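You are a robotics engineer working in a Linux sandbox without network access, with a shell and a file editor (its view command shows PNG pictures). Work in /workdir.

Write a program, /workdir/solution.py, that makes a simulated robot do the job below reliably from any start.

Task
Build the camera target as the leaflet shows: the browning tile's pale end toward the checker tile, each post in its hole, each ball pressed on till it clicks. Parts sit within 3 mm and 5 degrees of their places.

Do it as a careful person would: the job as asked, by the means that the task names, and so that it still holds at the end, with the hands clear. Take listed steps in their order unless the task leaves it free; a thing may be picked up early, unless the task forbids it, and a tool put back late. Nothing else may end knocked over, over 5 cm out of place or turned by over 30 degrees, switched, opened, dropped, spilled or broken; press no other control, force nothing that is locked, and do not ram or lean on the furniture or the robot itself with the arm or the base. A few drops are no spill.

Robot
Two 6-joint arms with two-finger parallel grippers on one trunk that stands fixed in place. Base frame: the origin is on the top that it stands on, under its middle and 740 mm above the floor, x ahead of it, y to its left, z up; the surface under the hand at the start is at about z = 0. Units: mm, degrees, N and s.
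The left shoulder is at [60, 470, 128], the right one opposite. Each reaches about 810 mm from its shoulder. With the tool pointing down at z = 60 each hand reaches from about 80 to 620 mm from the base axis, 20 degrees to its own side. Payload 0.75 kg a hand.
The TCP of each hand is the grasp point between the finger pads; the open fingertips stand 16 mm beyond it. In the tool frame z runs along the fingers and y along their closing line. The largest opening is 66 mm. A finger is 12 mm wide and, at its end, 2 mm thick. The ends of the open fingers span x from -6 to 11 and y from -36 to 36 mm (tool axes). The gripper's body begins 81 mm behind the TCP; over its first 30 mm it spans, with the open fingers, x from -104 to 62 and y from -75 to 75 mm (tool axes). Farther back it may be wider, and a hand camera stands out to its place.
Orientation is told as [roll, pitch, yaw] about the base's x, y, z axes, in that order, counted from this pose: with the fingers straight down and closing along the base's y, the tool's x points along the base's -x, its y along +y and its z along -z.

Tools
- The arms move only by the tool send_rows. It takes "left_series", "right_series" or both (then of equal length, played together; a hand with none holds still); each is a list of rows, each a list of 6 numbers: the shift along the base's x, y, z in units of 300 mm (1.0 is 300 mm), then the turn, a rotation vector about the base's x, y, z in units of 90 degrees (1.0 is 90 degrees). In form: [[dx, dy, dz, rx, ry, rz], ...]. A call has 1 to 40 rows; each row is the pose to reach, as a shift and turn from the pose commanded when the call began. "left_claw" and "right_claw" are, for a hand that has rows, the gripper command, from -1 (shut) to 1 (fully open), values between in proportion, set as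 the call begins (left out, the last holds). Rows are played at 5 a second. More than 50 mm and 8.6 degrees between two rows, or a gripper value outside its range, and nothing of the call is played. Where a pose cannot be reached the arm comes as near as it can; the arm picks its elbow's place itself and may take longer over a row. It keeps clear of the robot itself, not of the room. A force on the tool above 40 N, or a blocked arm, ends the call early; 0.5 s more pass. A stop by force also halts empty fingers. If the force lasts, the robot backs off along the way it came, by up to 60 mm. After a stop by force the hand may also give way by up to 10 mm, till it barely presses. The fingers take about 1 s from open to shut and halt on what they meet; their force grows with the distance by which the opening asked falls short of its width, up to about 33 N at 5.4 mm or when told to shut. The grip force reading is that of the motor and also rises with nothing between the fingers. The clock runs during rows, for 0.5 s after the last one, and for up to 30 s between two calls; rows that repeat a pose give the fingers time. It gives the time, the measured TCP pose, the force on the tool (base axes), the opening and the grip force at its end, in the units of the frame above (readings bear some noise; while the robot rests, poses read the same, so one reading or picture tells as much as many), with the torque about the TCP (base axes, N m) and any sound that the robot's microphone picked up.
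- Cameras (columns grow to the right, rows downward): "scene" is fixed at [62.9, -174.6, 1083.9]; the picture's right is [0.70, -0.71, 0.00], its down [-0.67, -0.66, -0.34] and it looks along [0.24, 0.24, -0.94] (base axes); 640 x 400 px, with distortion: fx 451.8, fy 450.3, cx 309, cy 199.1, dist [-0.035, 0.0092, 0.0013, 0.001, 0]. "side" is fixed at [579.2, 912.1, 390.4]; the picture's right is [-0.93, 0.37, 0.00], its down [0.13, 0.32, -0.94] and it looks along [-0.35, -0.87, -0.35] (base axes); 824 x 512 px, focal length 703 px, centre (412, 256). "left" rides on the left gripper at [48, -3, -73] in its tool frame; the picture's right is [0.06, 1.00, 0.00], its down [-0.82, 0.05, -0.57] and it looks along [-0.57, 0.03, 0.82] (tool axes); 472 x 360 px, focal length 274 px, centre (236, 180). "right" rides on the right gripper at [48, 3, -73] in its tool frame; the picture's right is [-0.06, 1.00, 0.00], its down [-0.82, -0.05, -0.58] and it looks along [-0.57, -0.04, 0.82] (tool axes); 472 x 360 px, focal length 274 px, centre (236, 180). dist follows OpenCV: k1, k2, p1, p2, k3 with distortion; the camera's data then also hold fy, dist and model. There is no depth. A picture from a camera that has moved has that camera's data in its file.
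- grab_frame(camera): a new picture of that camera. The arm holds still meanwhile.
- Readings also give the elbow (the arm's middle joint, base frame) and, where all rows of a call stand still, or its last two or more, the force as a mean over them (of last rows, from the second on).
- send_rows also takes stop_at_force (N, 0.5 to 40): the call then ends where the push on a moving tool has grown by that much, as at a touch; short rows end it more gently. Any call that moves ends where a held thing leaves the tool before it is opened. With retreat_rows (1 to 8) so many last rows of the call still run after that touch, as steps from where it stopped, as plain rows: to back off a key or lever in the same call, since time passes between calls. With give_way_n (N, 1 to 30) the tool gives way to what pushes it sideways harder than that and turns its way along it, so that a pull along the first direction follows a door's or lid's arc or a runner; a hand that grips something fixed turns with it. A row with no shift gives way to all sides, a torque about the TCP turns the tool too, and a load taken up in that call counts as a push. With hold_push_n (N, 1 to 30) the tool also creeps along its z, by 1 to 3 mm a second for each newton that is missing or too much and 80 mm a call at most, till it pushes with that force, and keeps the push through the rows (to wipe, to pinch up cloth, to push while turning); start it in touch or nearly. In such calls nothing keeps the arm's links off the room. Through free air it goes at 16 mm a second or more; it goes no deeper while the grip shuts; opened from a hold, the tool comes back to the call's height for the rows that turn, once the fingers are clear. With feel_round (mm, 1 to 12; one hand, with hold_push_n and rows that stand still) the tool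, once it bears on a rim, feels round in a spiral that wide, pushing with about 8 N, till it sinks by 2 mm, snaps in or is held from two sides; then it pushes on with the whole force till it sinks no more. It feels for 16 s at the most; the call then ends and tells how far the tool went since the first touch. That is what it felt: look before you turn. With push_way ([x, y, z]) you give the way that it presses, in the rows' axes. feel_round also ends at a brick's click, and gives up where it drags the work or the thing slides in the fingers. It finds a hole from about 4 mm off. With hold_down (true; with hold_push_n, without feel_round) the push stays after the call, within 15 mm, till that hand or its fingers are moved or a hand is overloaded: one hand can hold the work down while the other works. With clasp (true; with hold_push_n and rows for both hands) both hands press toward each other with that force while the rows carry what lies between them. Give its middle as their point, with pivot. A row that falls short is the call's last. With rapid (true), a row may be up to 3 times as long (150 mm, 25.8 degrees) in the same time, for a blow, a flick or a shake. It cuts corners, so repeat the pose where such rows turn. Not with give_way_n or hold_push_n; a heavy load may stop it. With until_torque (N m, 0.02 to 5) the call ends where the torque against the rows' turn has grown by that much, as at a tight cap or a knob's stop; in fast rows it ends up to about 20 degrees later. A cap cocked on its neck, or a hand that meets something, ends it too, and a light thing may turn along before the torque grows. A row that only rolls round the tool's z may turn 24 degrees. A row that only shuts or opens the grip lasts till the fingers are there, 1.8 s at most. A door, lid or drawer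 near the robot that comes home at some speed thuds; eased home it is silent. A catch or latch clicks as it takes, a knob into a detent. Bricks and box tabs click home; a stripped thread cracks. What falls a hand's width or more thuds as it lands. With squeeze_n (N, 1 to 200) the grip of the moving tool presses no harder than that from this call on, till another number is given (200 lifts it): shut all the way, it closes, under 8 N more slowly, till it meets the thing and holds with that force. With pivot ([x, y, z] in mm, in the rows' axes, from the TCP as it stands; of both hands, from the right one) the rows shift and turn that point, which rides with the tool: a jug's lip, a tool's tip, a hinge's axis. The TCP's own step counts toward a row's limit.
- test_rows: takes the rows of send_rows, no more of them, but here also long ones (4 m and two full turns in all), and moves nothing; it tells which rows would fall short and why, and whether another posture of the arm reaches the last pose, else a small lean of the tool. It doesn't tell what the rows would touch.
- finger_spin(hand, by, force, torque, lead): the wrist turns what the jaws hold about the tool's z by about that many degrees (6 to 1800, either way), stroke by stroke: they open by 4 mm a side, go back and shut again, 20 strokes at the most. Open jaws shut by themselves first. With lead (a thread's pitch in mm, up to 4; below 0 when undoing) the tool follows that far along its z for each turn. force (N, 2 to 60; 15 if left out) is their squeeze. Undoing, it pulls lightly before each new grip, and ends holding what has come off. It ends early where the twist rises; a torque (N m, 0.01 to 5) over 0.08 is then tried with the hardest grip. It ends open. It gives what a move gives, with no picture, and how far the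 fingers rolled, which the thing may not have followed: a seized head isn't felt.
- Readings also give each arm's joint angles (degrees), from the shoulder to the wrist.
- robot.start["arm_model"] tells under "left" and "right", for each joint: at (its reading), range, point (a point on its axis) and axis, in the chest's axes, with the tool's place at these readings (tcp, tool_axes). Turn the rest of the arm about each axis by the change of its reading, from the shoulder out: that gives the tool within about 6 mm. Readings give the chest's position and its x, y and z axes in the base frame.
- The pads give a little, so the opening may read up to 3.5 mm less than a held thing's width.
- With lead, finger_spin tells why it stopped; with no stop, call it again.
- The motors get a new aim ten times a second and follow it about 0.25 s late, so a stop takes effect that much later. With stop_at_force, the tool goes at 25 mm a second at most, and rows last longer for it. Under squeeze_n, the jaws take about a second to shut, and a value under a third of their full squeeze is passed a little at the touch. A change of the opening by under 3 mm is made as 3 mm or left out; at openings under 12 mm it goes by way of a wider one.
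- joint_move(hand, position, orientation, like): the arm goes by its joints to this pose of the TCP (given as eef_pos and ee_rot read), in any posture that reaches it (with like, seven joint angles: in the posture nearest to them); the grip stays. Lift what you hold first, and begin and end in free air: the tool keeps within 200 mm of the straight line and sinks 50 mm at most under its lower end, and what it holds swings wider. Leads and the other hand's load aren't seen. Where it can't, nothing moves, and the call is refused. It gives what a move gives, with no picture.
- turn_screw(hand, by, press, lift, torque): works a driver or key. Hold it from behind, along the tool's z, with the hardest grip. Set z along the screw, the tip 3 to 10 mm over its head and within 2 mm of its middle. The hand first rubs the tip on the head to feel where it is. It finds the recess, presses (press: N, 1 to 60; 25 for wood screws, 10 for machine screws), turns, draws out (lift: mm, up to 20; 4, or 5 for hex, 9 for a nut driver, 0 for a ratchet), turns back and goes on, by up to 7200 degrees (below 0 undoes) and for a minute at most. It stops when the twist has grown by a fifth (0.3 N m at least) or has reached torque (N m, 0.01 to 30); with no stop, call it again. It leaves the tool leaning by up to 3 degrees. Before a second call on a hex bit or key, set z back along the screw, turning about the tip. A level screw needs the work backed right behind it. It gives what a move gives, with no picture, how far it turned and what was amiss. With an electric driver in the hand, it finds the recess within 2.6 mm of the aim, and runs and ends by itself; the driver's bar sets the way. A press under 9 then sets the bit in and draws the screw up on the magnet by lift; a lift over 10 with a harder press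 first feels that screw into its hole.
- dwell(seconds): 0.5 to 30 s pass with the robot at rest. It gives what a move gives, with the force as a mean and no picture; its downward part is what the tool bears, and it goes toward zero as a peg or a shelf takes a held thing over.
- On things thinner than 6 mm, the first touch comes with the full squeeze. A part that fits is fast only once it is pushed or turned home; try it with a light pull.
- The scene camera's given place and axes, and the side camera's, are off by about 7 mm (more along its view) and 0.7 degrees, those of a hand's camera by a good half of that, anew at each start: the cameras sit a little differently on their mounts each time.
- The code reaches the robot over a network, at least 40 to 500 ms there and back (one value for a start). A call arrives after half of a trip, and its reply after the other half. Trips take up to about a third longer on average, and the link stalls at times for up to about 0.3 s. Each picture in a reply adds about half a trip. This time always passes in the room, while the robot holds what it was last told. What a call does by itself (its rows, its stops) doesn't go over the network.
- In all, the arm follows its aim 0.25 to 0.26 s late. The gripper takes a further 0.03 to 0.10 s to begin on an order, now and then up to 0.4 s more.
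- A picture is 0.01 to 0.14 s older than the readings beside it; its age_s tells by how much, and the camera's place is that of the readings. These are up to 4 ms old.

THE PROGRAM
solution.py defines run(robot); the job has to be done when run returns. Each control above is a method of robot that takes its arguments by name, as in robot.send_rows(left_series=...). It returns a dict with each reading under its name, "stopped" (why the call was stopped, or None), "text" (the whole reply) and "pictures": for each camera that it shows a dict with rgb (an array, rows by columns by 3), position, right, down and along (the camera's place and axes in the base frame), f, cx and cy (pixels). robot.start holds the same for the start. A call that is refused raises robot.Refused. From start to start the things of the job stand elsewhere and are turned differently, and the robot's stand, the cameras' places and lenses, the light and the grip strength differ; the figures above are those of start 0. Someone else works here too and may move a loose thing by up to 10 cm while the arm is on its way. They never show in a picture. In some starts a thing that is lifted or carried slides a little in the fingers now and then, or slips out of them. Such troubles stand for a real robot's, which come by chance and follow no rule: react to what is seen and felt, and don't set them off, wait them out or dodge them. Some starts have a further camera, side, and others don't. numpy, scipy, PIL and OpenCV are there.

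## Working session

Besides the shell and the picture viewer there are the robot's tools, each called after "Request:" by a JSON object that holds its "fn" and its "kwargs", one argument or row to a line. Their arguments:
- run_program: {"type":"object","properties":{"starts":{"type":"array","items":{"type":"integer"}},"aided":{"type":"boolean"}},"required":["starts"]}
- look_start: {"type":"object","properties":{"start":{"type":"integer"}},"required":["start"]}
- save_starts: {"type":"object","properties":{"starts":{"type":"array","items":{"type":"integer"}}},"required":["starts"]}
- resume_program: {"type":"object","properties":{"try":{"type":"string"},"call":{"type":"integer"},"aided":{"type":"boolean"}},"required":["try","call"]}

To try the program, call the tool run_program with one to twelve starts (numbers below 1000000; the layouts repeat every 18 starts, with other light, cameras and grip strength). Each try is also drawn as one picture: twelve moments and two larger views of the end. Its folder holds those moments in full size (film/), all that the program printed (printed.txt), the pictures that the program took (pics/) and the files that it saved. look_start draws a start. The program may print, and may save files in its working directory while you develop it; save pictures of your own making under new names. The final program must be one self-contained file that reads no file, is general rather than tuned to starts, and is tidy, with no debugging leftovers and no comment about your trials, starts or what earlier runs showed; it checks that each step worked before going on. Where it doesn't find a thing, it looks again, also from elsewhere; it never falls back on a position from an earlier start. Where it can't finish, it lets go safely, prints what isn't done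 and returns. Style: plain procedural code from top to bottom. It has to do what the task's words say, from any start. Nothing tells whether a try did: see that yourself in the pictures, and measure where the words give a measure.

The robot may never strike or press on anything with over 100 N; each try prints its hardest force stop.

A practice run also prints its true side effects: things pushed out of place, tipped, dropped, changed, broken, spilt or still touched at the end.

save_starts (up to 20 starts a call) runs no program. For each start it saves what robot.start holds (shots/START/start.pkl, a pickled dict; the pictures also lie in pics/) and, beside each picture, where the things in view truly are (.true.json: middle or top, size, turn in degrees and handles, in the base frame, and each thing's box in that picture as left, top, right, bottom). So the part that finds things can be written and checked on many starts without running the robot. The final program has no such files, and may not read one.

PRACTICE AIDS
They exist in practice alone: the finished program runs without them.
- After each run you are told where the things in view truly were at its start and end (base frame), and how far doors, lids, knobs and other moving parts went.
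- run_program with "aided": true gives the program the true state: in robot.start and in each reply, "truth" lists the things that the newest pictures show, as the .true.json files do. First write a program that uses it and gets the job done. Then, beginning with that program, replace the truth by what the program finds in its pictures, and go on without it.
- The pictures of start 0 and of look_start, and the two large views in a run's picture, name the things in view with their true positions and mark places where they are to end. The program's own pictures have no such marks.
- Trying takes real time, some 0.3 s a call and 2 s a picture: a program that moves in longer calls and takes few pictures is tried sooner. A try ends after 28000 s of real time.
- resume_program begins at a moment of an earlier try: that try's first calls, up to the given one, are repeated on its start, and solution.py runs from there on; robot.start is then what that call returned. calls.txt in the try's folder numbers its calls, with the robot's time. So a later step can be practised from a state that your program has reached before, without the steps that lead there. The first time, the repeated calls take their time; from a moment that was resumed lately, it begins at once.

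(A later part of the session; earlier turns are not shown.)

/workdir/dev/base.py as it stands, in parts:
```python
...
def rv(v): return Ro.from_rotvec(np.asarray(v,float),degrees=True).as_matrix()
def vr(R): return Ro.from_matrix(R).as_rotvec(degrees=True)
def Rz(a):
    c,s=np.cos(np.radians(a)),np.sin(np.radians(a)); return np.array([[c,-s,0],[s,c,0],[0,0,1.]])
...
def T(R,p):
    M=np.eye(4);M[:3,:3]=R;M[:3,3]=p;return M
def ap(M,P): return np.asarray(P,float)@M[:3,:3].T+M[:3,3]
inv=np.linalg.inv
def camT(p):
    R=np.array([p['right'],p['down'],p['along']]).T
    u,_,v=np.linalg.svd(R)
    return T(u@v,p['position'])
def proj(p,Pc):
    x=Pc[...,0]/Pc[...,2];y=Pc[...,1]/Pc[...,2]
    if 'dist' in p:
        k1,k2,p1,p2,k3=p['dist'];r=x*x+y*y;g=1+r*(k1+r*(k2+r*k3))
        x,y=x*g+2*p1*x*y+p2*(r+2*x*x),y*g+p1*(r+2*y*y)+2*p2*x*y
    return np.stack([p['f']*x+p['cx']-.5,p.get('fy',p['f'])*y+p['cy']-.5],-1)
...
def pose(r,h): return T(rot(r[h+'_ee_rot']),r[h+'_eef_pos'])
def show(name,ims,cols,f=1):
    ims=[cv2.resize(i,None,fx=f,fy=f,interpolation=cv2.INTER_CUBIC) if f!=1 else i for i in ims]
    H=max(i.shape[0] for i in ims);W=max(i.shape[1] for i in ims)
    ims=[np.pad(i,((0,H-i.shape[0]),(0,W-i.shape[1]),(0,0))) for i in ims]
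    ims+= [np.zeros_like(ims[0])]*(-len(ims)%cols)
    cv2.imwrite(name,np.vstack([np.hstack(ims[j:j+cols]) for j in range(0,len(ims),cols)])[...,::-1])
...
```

View /workdir/tmp/a.png

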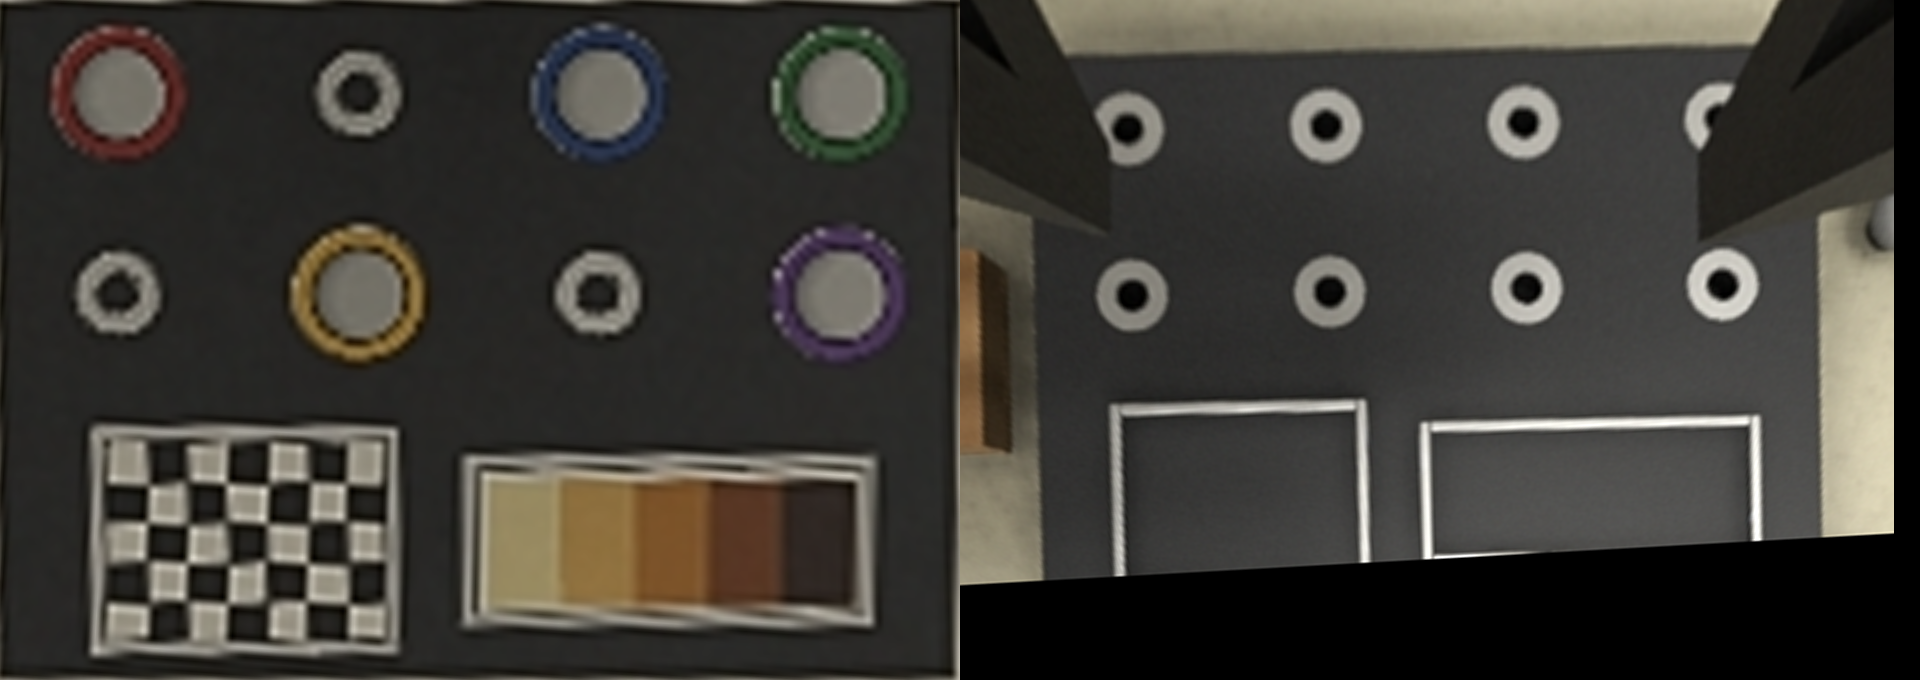

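```bash
cd /workdir; cat > dev/platefit.py <<'E'
from base import *
HOLES=np.array([(x,y,0.) for y in(62,12) for x in(-90,-30,30,90)])
def gray(p): return p['rgb'].astype(np.float32).mean(2)
def samp(g,uv): return ndi.map_coordinates(g,[uv[...,1],uv[...,0]],order=1,mode='nearest')
def edges(g,uv,n,R,thr=6):
    s=np.arange(-R-1,R+1.01,.5)
    t=n[:,::-1]*[1,-1]
    pr=sum(samp(g,uv[:,None]+s[None,:,None]*n[:,None]+k*t[:,None]) for k in(-1,0,1))/3
    d=ndi.gaussian_filter1d(pr,1.4,axis=1,order=1)*2
    k=np.argmax(d[:,2:-2]*np.exp(-.5*(s[2:-2]/R)**2*.5),1)+2
    i=np.arange(len(k))
    for _ in range(2): k=np.clip(k+(d[i,k+1]>d[i,k])-(d[i,k-1]>d[i,k])*1,1,len(s)-2)
    a,b,c=d[i,k-1],d[i,k],d[i,k+1]
    off=s[k]+.5*np.clip(.5*(a-c)/(a-2*b+c-1e-9),-1,1)
    ok=(b>thr)&(b>=a)&(b>=c)
    return off,ok,b
G0=dict(ro=11,ri=4.75,y1=62,y2=12,cx=-58,cy=-50,bx=48,by=-50,gi=1,go=4,h=3,b=0,zr=0.3)
def model(G,campos):
    P=[];N=[];Tn=[];K=[]
    a=np.radians(np.arange(0,360,15));U=np.stack([np.cos(a),np.sin(a),0*a],1);V=np.stack([-np.sin(a),np.cos(a),0*a],1)
    for y in(G['y1'],G['y2']):
        for x in(-90,-30,30,90):
            c=np.array([x,y,G['zr']])
            P+=[c+G['ro']*U,c+G['ri']*U[::2]];N+=[-U,U[::2]];Tn+=[V,V[::2]];K+=[0]*24+[1]*12
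    for c,hs in(((G['cx'],G['cy']),(35,25)),((G['bx'],G['by']),(48,18))):
        for ax in(0,1):
            for sg in(-1,1):
                n=np.zeros(3);n[ax]=sg;t=np.zeros(3);t[1-ax]=1
                s=np.linspace(-hs[1-ax]+3,hs[1-ax]-3,int(hs[1-ax]/2.5))
                B=np.r_[c,0]+s[:,None]*t
                side=(campos-(np.r_[c,0]+n*(hs[ax]+2.5)))@n>0
                P+=[B+n*(hs[ax]+G['go'])+[0,0,0 if side else G['h']],B+n*(hs[ax]+G['gi'])+[0,0,G.get('hi',G['h']) if side else 0]]
                N+=[0*B-n,0*B+n];Tn+=[0*B+t]*2;K+=[2 if side else 3]*len(s)+[4 if side else 5]*len(s)
    for ax in(0,1):
        hs=(120,85)
        for sg in(-1,1):
            n=np.zeros(3);n[ax]=sg;t=np.zeros(3);t[1-ax]=1
            if campos@n>hs[ax]-10: continue
            s=np.arange(-hs[1-ax]+5,hs[1-ax],5.)
            B=n*hs[ax]+s[:,None]*t
            P+=[B];N+=[0*B+n];Tn+=[0*B+t];K+=[6]*len(s)
    return np.vstack(P),np.vstack(N),np.vstack(Tn),np.array(K)
def normals(p,M,P,N,Tn):
    uv=proj(p,ap(M,P));t=proj(p,ap(M,P+.1*Tn))-uv;n=t[:,::-1]*[1,-1]
    n/=np.linalg.norm(n,axis=1)[:,None]
    n*=np.sign(((proj(p,ap(M,P+.1*N))-uv)*n).sum(1))[:,None]
    return uv,n
def upd(M,x): return T(rv(x[3:6]),x[:3])@M
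def fingermask(p):
    m=np.zeros(p['rgb'].shape[:2],np.uint8)
    cv2.fillPoly(m,[np.int32([[0,150],[142,105],[158,150],[65,360],[0,360]]),np.int32([[472,160],[315,105],[303,155],[375,360],[472,360]])],1)
    return m>0
def measure(p,M,G,R):
    g=gray(p);cp=inv(M)[:3,3]
    P,N,Tn,K=model(G,cp);uv,n=normals(p,M,P,N,Tn)
    off,ok,b=edges(g,uv,n,R)
    H,W=g.shape
    ok&=(uv[:,0]>3)&(uv[:,0]<W-4)&(uv[:,1]>3)&(uv[:,1]<H-4)&(ap(M,P)[:,2]>20)
    ok&=samp(fingermask(p).astype(np.float32),uv)<.01
    return dict(cp=cp,ok=ok,e=uv+off[:,None]*n,n=n,K=K,b=b)
def res(p,M,G,m,bl):
    P=model(G,m['cp'])[0];ok=m['ok']
    return ((proj(p,ap(M,P[ok]))-m['e'][ok])*m['n'][ok]).sum(1)-bl
def ringblobs(p):
    g=gray(p);th=cv2.GaussianBlur(g,(0,0),12)
    b=((g>th*1.25)&(g>th+10)).astype(np.uint8)
    cs,hi=cv2.findContours(b,cv2.RETR_CCOMP,cv2.CHAIN_APPROX_NONE);o=[]
    for c,h in zip(cs,hi[0]):
        if h[3]>=0 and len(cs[h[3]])>15:
            A,a=cv2.contourArea(cs[h[3]]),cv2.contourArea(c)
            e=cv2.fitEllipse(cs[h[3]])
            if .06<a/A<.45 and abs(A/(np.pi/4*e[1][0]*e[1][1])-1)<.05 and np.hypot(*(c[:,0].mean(0)-e[0]))<.12*e[1][0]: o.append(e[0])
    return np.array(o).reshape(-1,2)
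def fit(p,M,G):
    B=ringblobs(p)
    uv=proj(p,ap(M,HOLES))
    if len(B)>=1:
        best=None
        for b in B:
            for u in uv:
                d=np.linalg.norm(B[:,None]-(uv+b-u)[None],axis=2).min(1)
                sc=np.minimum(d,10).sum()+np.linalg.norm(b-u)*.3
                if best is None or sc<best[0]: best=(sc,b-u)
        D=np.linalg.norm(B[:,None]-(uv+best[1])[None],axis=2);j=D.argmin(1);k=D.min(1)<15
        x=least_squares(lambda x:np.r_[(proj(p,ap(upd(M,x),HOLES[j[k]]))-B[k]).ravel(),x[:3]/10,x[3:]/5],np.zeros(6)).x
        M=upd(M,x)
    for R in(7,4,2,2):
        m=measure(p,M,G,R)
        r=least_squares(lambda x:res(p,upd(M,x),G,m,x[6]),np.zeros(7),loss='cauchy',f_scale=R/5)
        M=upd(M,r.x)
    return M,m,r
def draw(p,M,G,m,f=2):
    im=cv2.resize(p['rgb'],None,fx=f,fy=f,interpolation=cv2.INTER_CUBIC)
    uv=proj(p,ap(M,model(G,m['cp'])[0]))
    for u,o in zip(uv,m['ok']):
        if np.abs(u).max()<2000: cv2.circle(im,tuple(np.int32((u+.5)*f)),1,(0,255,0) if o else(255,0,0),-1)
    return im
def bundle(V,G,keys):
    for it in range(3):
        ms=[measure(p,M,G,2) for p,M in V]
        def f(x):
            g=dict(G);g.update({k:G[k]+x[i] for i,k in enumerate(keys)});y=x[len(keys):].reshape(-1,6)
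            return np.concatenate([res(p,upd(M,z),g,m,g['b']) for (p,M),m,z in zip(V,ms,y)])
        r=least_squares(f,np.zeros(len(keys)+6*len(V)),loss='cauchy',f_scale=.3,max_nfev=12)
        G=dict(G);G.update({k:round(float(G[k]+r.x[i]),2) for i,k in enumerate(keys)})
        V=[(p,upd(M,z)) for (p,M),z in zip(V,r.x[len(keys):].reshape(-1,6))]
        K=np.concatenate([m['K'][m['ok']] for m in ms])
        print(G,[ (round(np.median(r.fun[K==k]),2),round(np.median(abs(r.fun[K==k])),2)) for k in range(7)])
    return V,G
E
cat > tmp/t2.py <<'E'
import sys;sys.path.insert(0,'dev')
from platefit import *
L=pickle.load(open('runs/004_start9/log.pkl','rb'))
P=T(Rz(-90),[353,167,26]);V=[];ims=[]
for t,c,cm,r,l in L[:7]:
    p=r['pictures'][c]
    M,m,rr=fit(p,inv(camT(p))@P,G0);V.append((p,M))
G=dict(G0,hi=3)
V,G=bundle(V,G,['ro','ri','y1','y2','cx','cy','bx','by','gi','go','h','hi','b','zr'])
for (p,M),(t,c,cm,r,l) in zip(V,L):
    C=P@inv(M);Cr=camT(p);X=inv(pose(l,c))@Cr
    print(t,'dcam',C[:3,3]-Cr[:3,3],'drot',vr(C[:3,:3]@Cr[:3,:3].T),'dtcp',(C@inv(X))[:3,3]-pose(l,c)[:3,3])
    ims.append(draw(p,M,G,measure(p,M,G,2)))
show('tmp/a.png',ims[:6],2)
E
time python3 tmp/t2.py
```

```text
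{'ro': 10.28, 'ri': 5.23, 'y1': 62.11, 'y2': 12.02, 'cx': -58.23, 'cy': -50.14, 'bx': 48.22, 'by': -50.14, 'gi': 1.41, 'go': 3.05, 'h': 3.07, 'b': 0.53, 'zr': -0.23, 'hi': 4.21} [(np.float64(-0.01), np.float64(0.08)), (np.float64(0.02), np.float64(0.09)), (np.float64(-0.16), np.float64(0.27)), (np.float64(0.01), np.float64(0.11)), (np.float64(0.1), np.float64(0.18)), (np.float64(-0.16), np.float64(0.37)), (np.float64(0.01), np.float64(0.08))]
{'ro': 10.3, 'ri': 5.22, 'y1': 62.09, 'y2': 12.01, 'cx': -58.22, 'cy': -50.11, 'bx': 48.2, 'by': -50.12, 'gi': 1.39, 'go': 3.06, 'h': 3.1, 'b': 0.51, 'zr': -0.14, 'hi': 4.37} [(np.float64(-0.01), np.float64(0.07)), (np.float64(0.02), np.float64(0.08)), (np.float64(-0.18), np.float64(0.22)), (np.float64(0.02), np.float64(0.11)), (np.float64(0.1), np.float64(0.19)), (np.float64(-0.18), np.float64(0.38)), (np.float64(0.01), np.float64(0.07))]
{'ro': 10.29, 'ri': 5.22, 'y1': 62.09, 'y2': 12.01, 'cx': -58.23, 'cy': -50.11, 'bx': 48.21, 'by': -50.13, 'gi': 1.4, 'go': 3.06, 'h': 3.07, 'b': 0.51, 'zr': -0.15, 'hi': 4.37} [(np.float64(-0.01), np.float64(0.07)), (np.float64(0.02), np.float64(0.08)), (np.float64(-0.18), np.float64(0.22)), (np.float64(0.02), np.float64(0.11)), (np.float64(0.09), np.float64(0.19)), (np.float64(-0.18), np.float64(0.38)), (np.float64(0.01), np.float64(0.07))]
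a dcam [2.29 4.63 5.36] drot [-0.54  1.09 -1.23] dtcp [0.96 2.93 4.44]
b dcam [2.26 4.87 5.28] drot [-0.43  0.95 -0.91] dtcp [1.07 3.55 4.47]
c dcam [1.84 4.84 5.29] drot [-0.31  0.71 -0.69] dtcp [0.96 3.86 4.68]
d dcam [4.37 3.21 4.72] drot [-0.36  0.89 -1.  ] dtcp [2.65 2.14 4.38]
e dcam [5.74 0.52 4.04] drot [-0.37  0.9  -1.  ] dtcp [3.75 0.03 4.34]
f dcam [-0.89  3.59  4.91] drot [-0.47  0.83 -0.98] dtcp [-1.31  2.44  4.14]
g dcam [5.39 4.56 5.95] drot [-1.39  1.24 -1.04] dtcp [3.56 2.23 5.63]
real	0m28.:00s
user	0m32.414s
sys	0m0.181s
```

View /workdir/tmp/a.png

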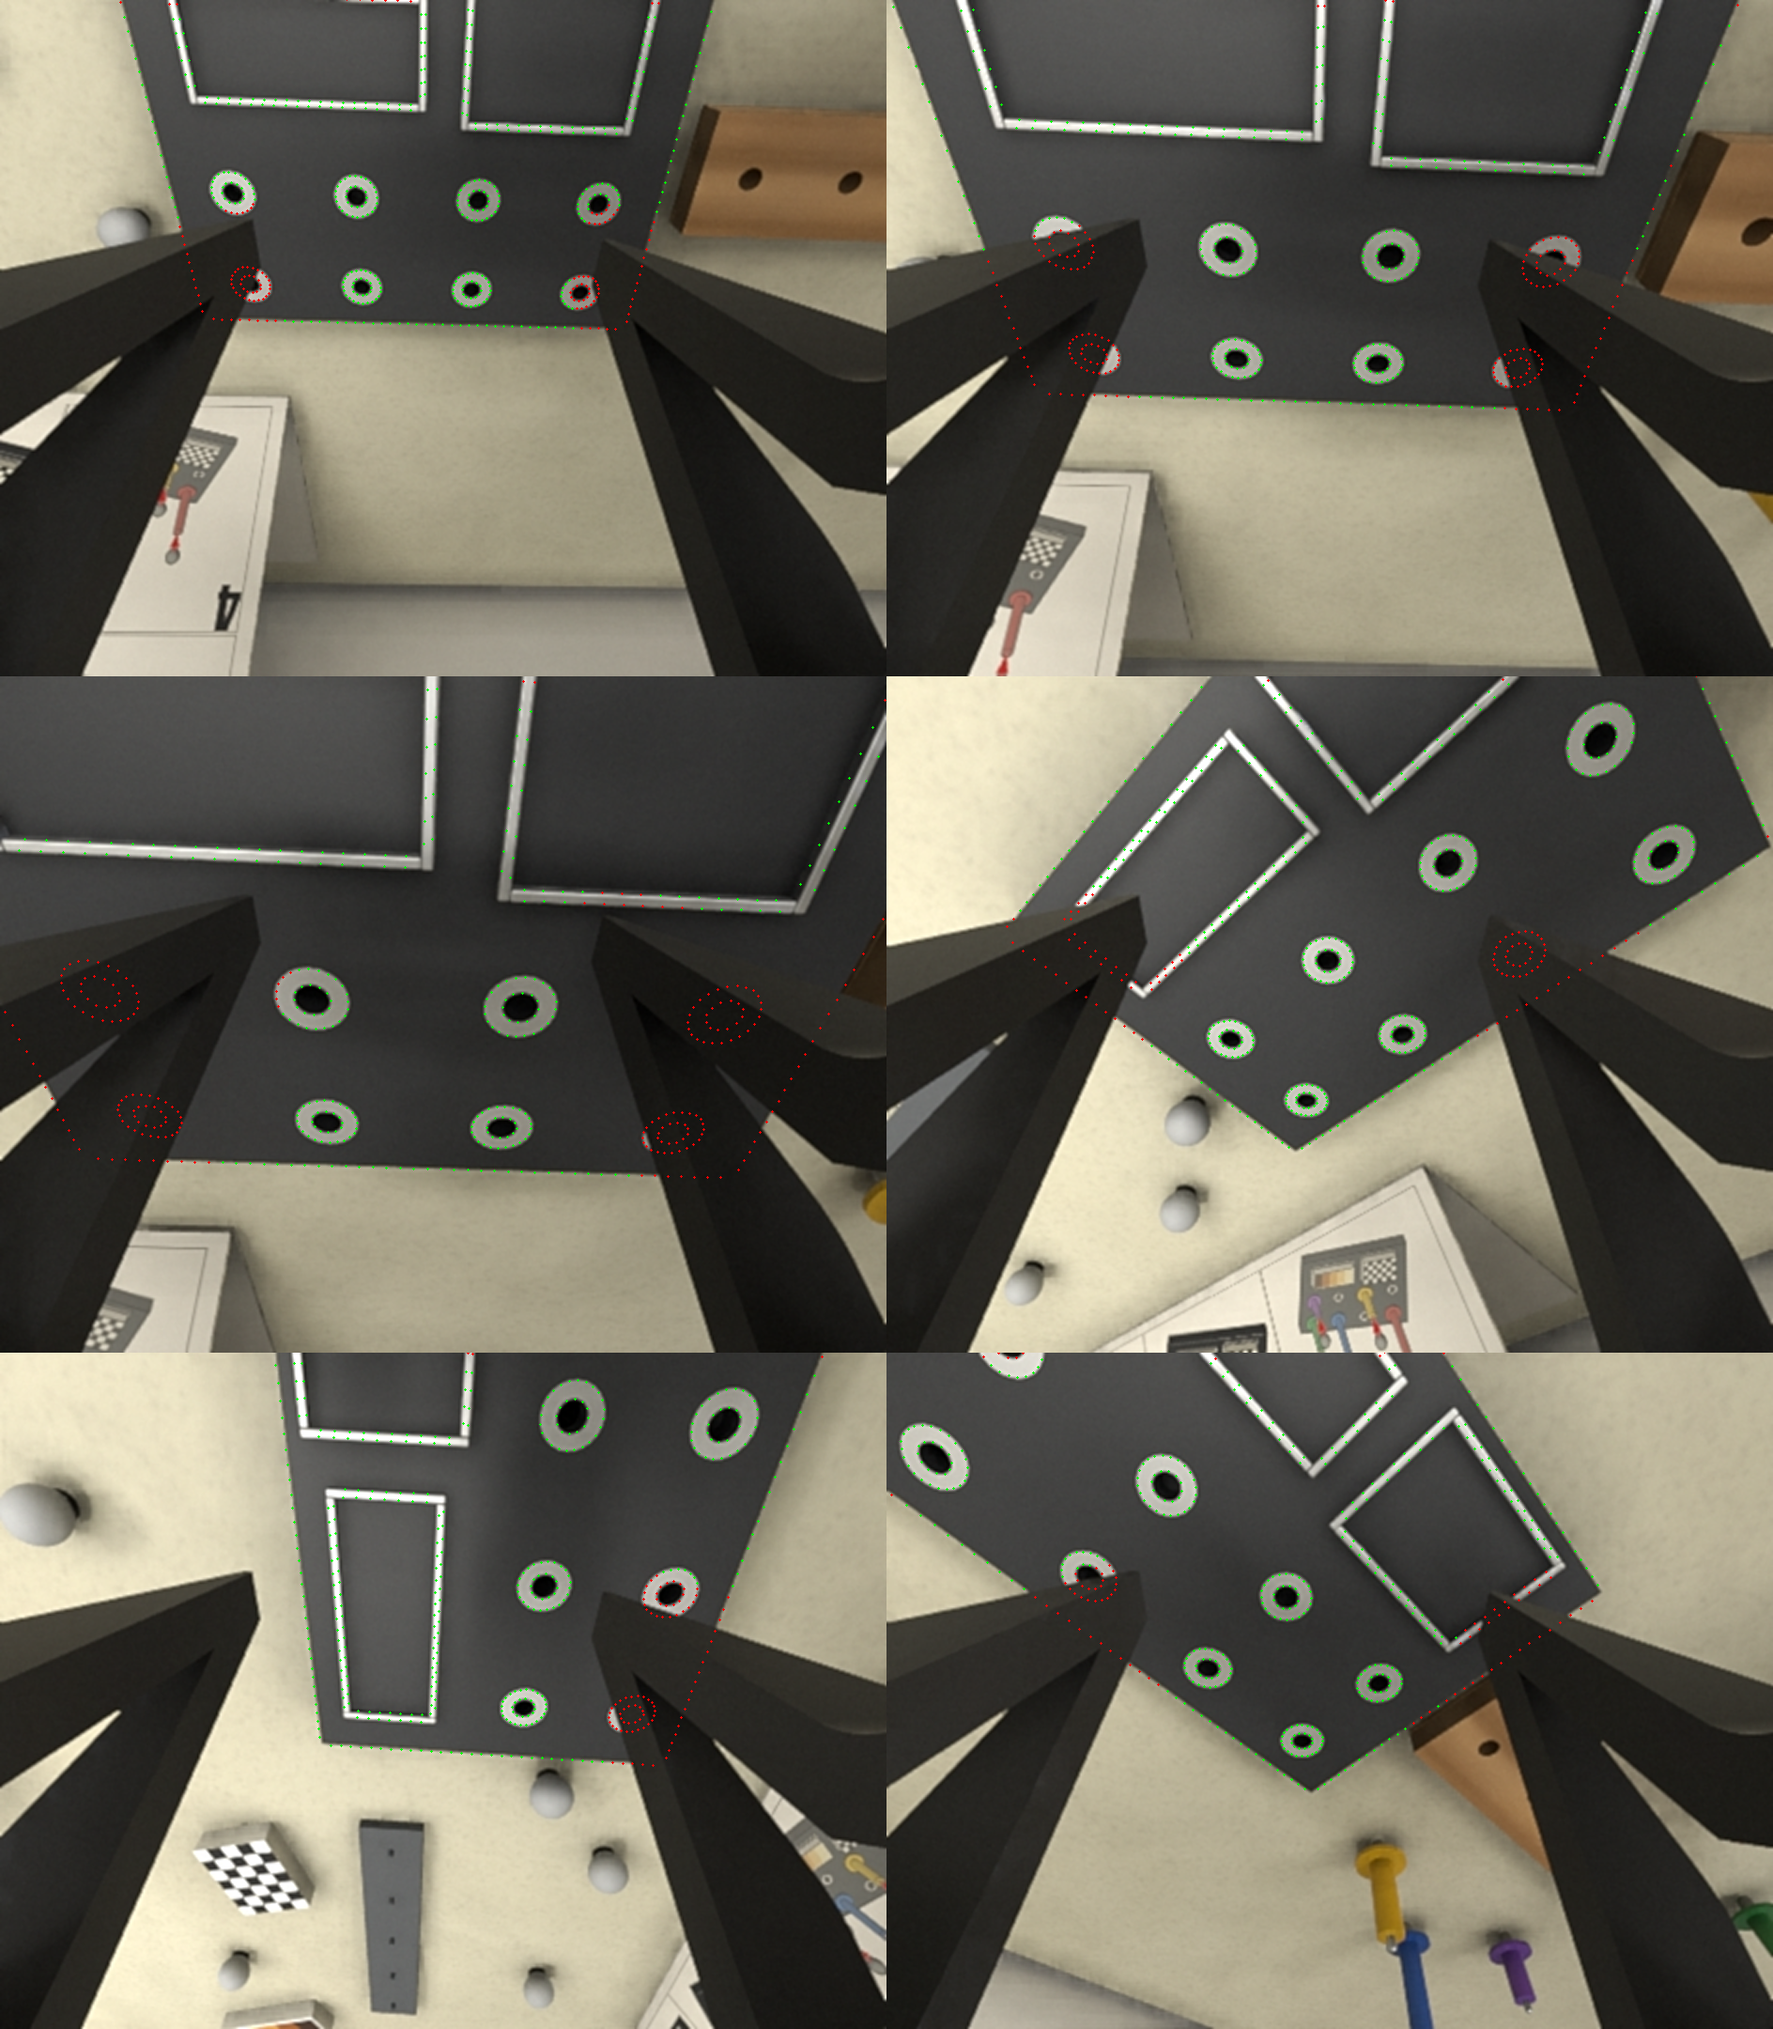

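```bash
cd /workdir; cat > dev/exphead.py <<'E'
import numpy as np, pickle, time, sys, os, cv2
from scipy.spatial.transform import Rotation as Ro
R0=np.diag([-1.,1,-1])
def rot(rpy): return Ro.from_euler('xyz',rpy,degrees=True).as_matrix()@R0
def rv(v): return Ro.from_rotvec(np.asarray(v,float),degrees=True).as_matrix()
def vr(R): return Ro.from_matrix(R).as_rotvec(degrees=True)
def Rz(a):
    c,s=np.cos(np.radians(a)),np.sin(np.radians(a)); return np.array([[c,-s,0],[s,c,0],[0,0,1.]])
def Ry(a):
    c,s=np.cos(np.radians(a)),np.sin(np.radians(a)); return np.array([[c,0,s],[0,1.,0],[-s,0,c]])
def T(R,p):
    M=np.eye(4);M[:3,:3]=R;M[:3,3]=p;return M
SG={'left':-1,'right':1}
def fk(h,q):
    s=SG[h]
    R=Rz(s*q[0])@Ry(q[1]);p=np.array([60,-470.*s,128])+R@[59.6,0,300]
    R=R@Ry(q[2]);p=p+R@[0,0,300]
    R=R@Rz(s*q[3])@Ry(q[4]);p=p+R@[0,0,199.7]
    return T(R@Rz(s*q[5]),p)
def ika(h,M):
    s=SG[h];w=M[:3,3]-199.7*M[:3,2]-[60,-470.*s,128]
    a=np.degrees(np.arctan2(w[1],w[0]));r=np.hypot(w[0],w[1]);L1=np.hypot(59.6,300);al=np.degrees(np.arctan2(59.6,300))
    c=(w@w-L1**2-9e4)/(600*L1)
    if abs(c)>.995: return None
    g=np.arccos(c);b=np.degrees(np.arctan2(r,w[2])-np.arctan2(300*np.sin(g),L1+300*c))-al;g=np.degrees(g)+al
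    W=(Rz(a)@Ry(b+g)).T@M[:3,:3]
    return np.array([s*a,b,g,s*np.degrees(np.arctan2(W[1,2],W[0,2])),np.degrees(np.arccos(W[2,2])),s*np.degrees(np.arctan2(W[2,1],-W[2,0]))])
def pose(r,h): return T(rot(r[h+'_ee_rot']),r[h+'_eef_pos'])
class Ex:
    def __init__(s,robot):
        s.r=robot;s.last=robot.start;s.log=[];s.cmd={h:pose(robot.start,h) for h in SG}
        s.log.append(dict(k='start',tag='start',r=robot.start,cmd=dict(s.cmd)))
    def play(s,paths,tag='',**kw):
        n=max(len(p) for p in paths.values())
        for i in range(0,n,40):
            a={}
            for h,P in paths.items():
                P=(list(P)+[P[-1]]*n)[i:min(n,i+40)];c=s.cmd[h]
                a[h+'_series']=[[float(v) for v in np.r_[(M[:3,3]-c[:3,3])/300,vr(M[:3,:3]@c[:3,:3].T)/90]] for M in P];s.cmd[h]=P[-1]
            r=s.r.send_rows(**a,**kw);s.last=r
            s.log.append(dict(k='move',tag=tag,r=r,cmd=dict(s.cmd),kw=kw))
            if r['stopped']: print(tag,'STOPPED',r['stopped'])
        return r
    def jpath(s,h,q1,mm=44,deg=8):
        q0=ika(h,s.cmd[h]);q1=np.array(q1,float)
        for n in range(1,200):
            P=[fk(h,q0+(q1-q0)*k/n) for k in range(n+1)]
            if all(np.linalg.norm(a[:3,3]-b[:3,3])<mm and np.linalg.norm(vr(a[:3,:3]@b[:3,:3].T))<deg for a,b in zip(P,P[1:])): return P[1:]
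    def cpath(s,h,M,mm=40,deg=8):
        c=s.cmd[h];d=M[:3,3]-c[:3,3];w=vr(M[:3,:3]@c[:3,:3].T)
        n=int(max(1,np.ceil(np.linalg.norm(d)/mm),np.ceil(np.linalg.norm(w)/deg)))
        return [T(rv(w*k/n)@c[:3,:3],c[:3,3]+d*k/n) for k in range(1,n+1)]
    def go(s,h,M,tag='',mm=40,hold=0,**kw): return s.play({h:s.cpath(h,M,mm)+[M]*hold},tag,**kw)
    def dwell(s,t,tag=''):
        r=s.r.dwell(seconds=t);s.last=r;s.log.append(dict(k='dwell',tag=tag,r=r,cmd=dict(s.cmd)));return r
    def pic(s,c,tag=''):
        r=s.r.grab_frame(camera=c);s.log.append(dict(k='pic',tag=tag,c=c,p=r['pictures'][c],r=s.last,truth=r.get('truth'),cmd=dict(s.cmd)));return r['pictures'][c]
    def park(s):
        s.play({h:s.cpath(h,T(s.cmd[h][:3,:3],np.r_[s.cmd[h][:2,3],max(300,s.cmd[h][2,3])])) for h in SG},'up')
        s.play({h:s.jpath(h,[-80,-20,95,0,100,0]) for h in SG},'park')
    def save(s): pickle.dump(s.log,open('log.pkl','wb'))
E
cat dev/exphead.py - > solution.py <<'E'
def run(robot):
    e=Ex(robot);h='left'
    P=[t for t in robot.start['truth'] if t['name']=='target plate'][0]['centre']
    M=T(rot([0,0,-30]),[P[0]-10,P[1]+10,150]);q=ika(h,M)
    e.go(h,T(M[:3,:3],M[:3,3]+[0,0,100]),'A');e.go(h,T(M[:3,:3],M[:3,3]+[0,0,-40]),'A');e.go(h,M,'A')
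    for i in range(3): e.dwell(.5,'A')
    e.dwell(3,'A');e.pic(h,'A')
    for i,d in enumerate(list(np.arange(.3,3.1,.3))+list(np.arange(2.7,-3.1,-.3))+list(np.arange(-2.7,.1,.3))):
        e.play({h:[fk(h,q+d*np.array([1,1,-1,1,1,1]))]},'B%.1f'%d)
        if i%3==0: e.pic(h,'B%.1f'%d)
    for amps in ([3,-2.5,2,-1.6,1.2,-.9,.6,-.3,0],[-3,2.5,-2,1.6,-1.2,.9,-.6,.3,0],[2,2,-1.5,-1.5,1.1,1.1,-.8,-.8,.5,.5,-.2,0],[-2,-2,1.5,1.5,-1.1,-1.1,.8,.8,-.5,-.5,.2,0]):
        e.play({h:[fk(h,q+d*np.array([.5,.7,-1,1,1,1])) for d in amps]},'C');e.pic(h,'C')
    for sg in(1,-1):
        for n in(1,3,10):
            e.play({h:[fk(h,q+4*sg*np.array([1,1,-1,1,1,1]))]*3},'D0')
            e.play({h:[fk(h,q+4*sg*(1-k/n)*np.array([1,1,-1,1,1,1])) for k in range(1,n+1)]},'D%d'%n);e.dwell(.5,'Dw')
    e.save()
E
```

```text
(no output)
```

Request:
{"fn": "run_program", "kwargs": {
  "starts": [9,20],
  "aided": true
}}

```text
start 9: the program ran to its end; ended at 84 s after 88 calls; force stops 0; side effects: none; picture: runs/005_start9/film.png
truly, at the start (base frame, mm): target plate middle [353.0, 167.0, 13.0], turned -90.0 degrees; checker tile middle [212.0, -79.0, 8.0], turned -72.0 degrees; browning tile middle [194.0, -304.0, 8.0], turned 24.0 degrees; red post middle [269.0, 448.0, 13.0], turned -3.0 degrees; blue post middle [502.0, 459.0, 51.0], turned -81.0 degrees; green post middle [299.0, 617.0, 44.0], turned -57.0 degrees; yellow post middle [454.0, 369.0, 36.0], turned -16.0 degrees; purple post middle [454.0, 527.0, 29.0], turned 122.0 degrees; marker ball middle [176.0, -202.0, 14.0], turned 117.0 degrees; marker ball middle [163.0, 151.0, 14.0], turned 131.0 degrees; marker ball middle [389.0, 14.0, 14.0], turned -113.0 degrees; marker ball middle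 [434.0, -48.0, 14.0], turned 112.0 degrees; marker ball middle [415.0, -198.0, 14.0], turned 97.0 degrees; post block middle [350.0, 430.0, 10.0], turned -90.0 degrees; peg strip middle [300.0, -150.0, 7.0], turned -90.0 degrees; leaflet middle [608.0, -128.0, 133.0], turned -89.0 degrees
truly, at the end (base frame, mm): target plate middle [353.0, 167.0, 13.0], turned -90.0 degrees; checker tile middle [212.0, -79.0, 8.0], turned -72.0 degrees; browning tile middle [194.0, -304.0, 8.0], turned 24.0 degrees; red post middle [269.0, 448.0, 13.0], turned -3.0 degrees; blue post middle [502.0, 459.0, 51.0], turned -81.0 degrees; green post middle [299.0, 617.0, 44.0], turned -57.0 degrees; yellow post middle [454.0, 369.0, 36.0], turned -16.0 degrees; purple post middle [454.0, 527.0, 29.0], turned 122.0 degrees; marker ball middle [176.0, -202.0, 14.0], turned 117.0 degrees; marker ball middle [163.0, 151.0, 14.0], turned 131.0 degrees; marker ball middle [389.0, 14.0, 14.0], turned -113.0 degrees; marker ball middle [434.0, -48.0, 14.0], turned 112.0 degrees; marker ball middle [415.0, -198.0, 14.0], turned 97.0 degrees; post block middle [350.0, 430.0, 10.0], turned -90.0 degrees; peg strip middle [300.0, -150.0, 7.0], turned -90.0 degrees; leaflet middle [608.0, -128.0, 133.0], turned -89.0 degrees

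start 20: the program crashed; ended at 11 s after 8 calls; force stops 0; side effects: none; picture: runs/005_start20/film.png
truly, at the start (base frame, mm): target plate middle [355.0, -49.0, 13.0], turned -93.0 degrees; checker tile middle [272.0, -534.0, 8.0], turned 104.0 degrees; browning tile middle [359.0, -435.0, 8.0], turned -73.0 degrees; red post middle [187.0, 348.0, 13.0], turned -1.0 degrees; blue post middle [372.0, 175.0, 51.0], turned 144.0 degrees; green post middle [168.0, 92.0, 44.0], turned 38.0 degrees; yellow post middle [398.0, 336.0, 36.0], turned -3.0 degrees; purple post middle [468.0, 216.0, 29.0], turned -126.0 degrees; marker ball middle [323.0, -333.0, 14.0], turned -45.0 degrees; marker ball middle [399.0, -327.0, 14.0], turned -117.0 degrees; marker ball middle [163.0, -8.0, 14.0], turned 151.0 degrees; marker ball middle [374.0, -241.0, 14.0], turned 140.0 degrees; marker ball middle [142.0, -246.0, 14.0], turned 83.0 degrees; post block middle [300.0, 230.0, 10.0], turned -90.0 degrees; peg strip middle [250.0, -350.0, 7.0], turned -90.0 degrees; leaflet middle [563.0, -332.0, 133.0], turned -91.0 degrees
truly, at the end (base frame, mm): target plate middle [355.0, -49.0, 13.0], turned -93.0 degrees; checker tile middle [272.0, -534.0, 8.0], turned 104.0 degrees; browning tile middle [359.0, -435.0, 8.0], turned -73.0 degrees; red post middle [187.0, 348.0, 13.0], turned -1.0 degrees; blue post middle [372.0, 175.0, 51.0], turned 144.0 degrees; green post middle [168.0, 92.0, 44.0], turned 38.0 degrees; yellow post middle [398.0, 336.0, 36.0], turned -3.0 degrees; purple post middle [468.0, 216.0, 29.0], turned -126.0 degrees; marker ball middle [323.0, -333.0, 14.0], turned -45.0 degrees; marker ball middle [399.0, -327.0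, 14.0], turned -117.0 degrees; marker ball middle [163.0, -8.0, 14.0], turned 151.0 degrees; marker ball middle [374.0, -241.0, 14.0], turned 140.0 degrees; marker ball middle [142.0, -246.0, 14.0], turned 83.0 degrees; post block middle [300.0, 230.0, 10.0], turned -90.0 degrees; peg strip middle [250.0, -350.0, 7.0], turned -90.0 degrees; leaflet middle [563.0, -332.0, 133.0], turned -91.0 degrees
Traceback (most recent call last):
  File "solution.py", line 70, in run
    e.play({h:[fk(h,q+d*np.array([1,1,-1,1,1,1]))]},'B%.1f'%d)
                    ~^~~~~~~~~~~~~~~~~~~~~~~~~~~
TypeError: unsupported operand type(s) for +: 'NoneType' and 'float'
```

```bash
cd /workdir; ls -la --time-style=full-iso runs runs/*/log.pkl
```

```text
-rw-r--r-- 1 agent agent 10826865 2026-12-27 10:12:49.796266039 +0000 runs/004_start9/log.pkl
-rw-r--r-- 1 agent agent 13093150 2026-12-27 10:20:52.896282689 +0000 runs/005_start9/log.pkl

runs:
total 28
drwxr-xr-x 7 agent agent 4096 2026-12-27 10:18:40.108278112 +0000 .
drwxr-xr-x 8 agent agent 4096 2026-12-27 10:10:04.472260341 +0000 ..
drwxr-xr-x 3 agent agent 4096 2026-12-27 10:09:06.572258346 +0000 002_start1
drwxr-xr-x 4 agent agent 4096 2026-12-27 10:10:48.704261866 +0000 003_start9
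drwxr-xr-x 4 agent agent 4096 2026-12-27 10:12:59.868266386 +0000 004_start9
drwxr-xr-x 4 agent agent 4096 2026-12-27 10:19:08.368279086 +0000 005_start20
drwxr-xr-x 4 agent agent 4096 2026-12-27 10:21:03.204283044 +0000 005_start9
```

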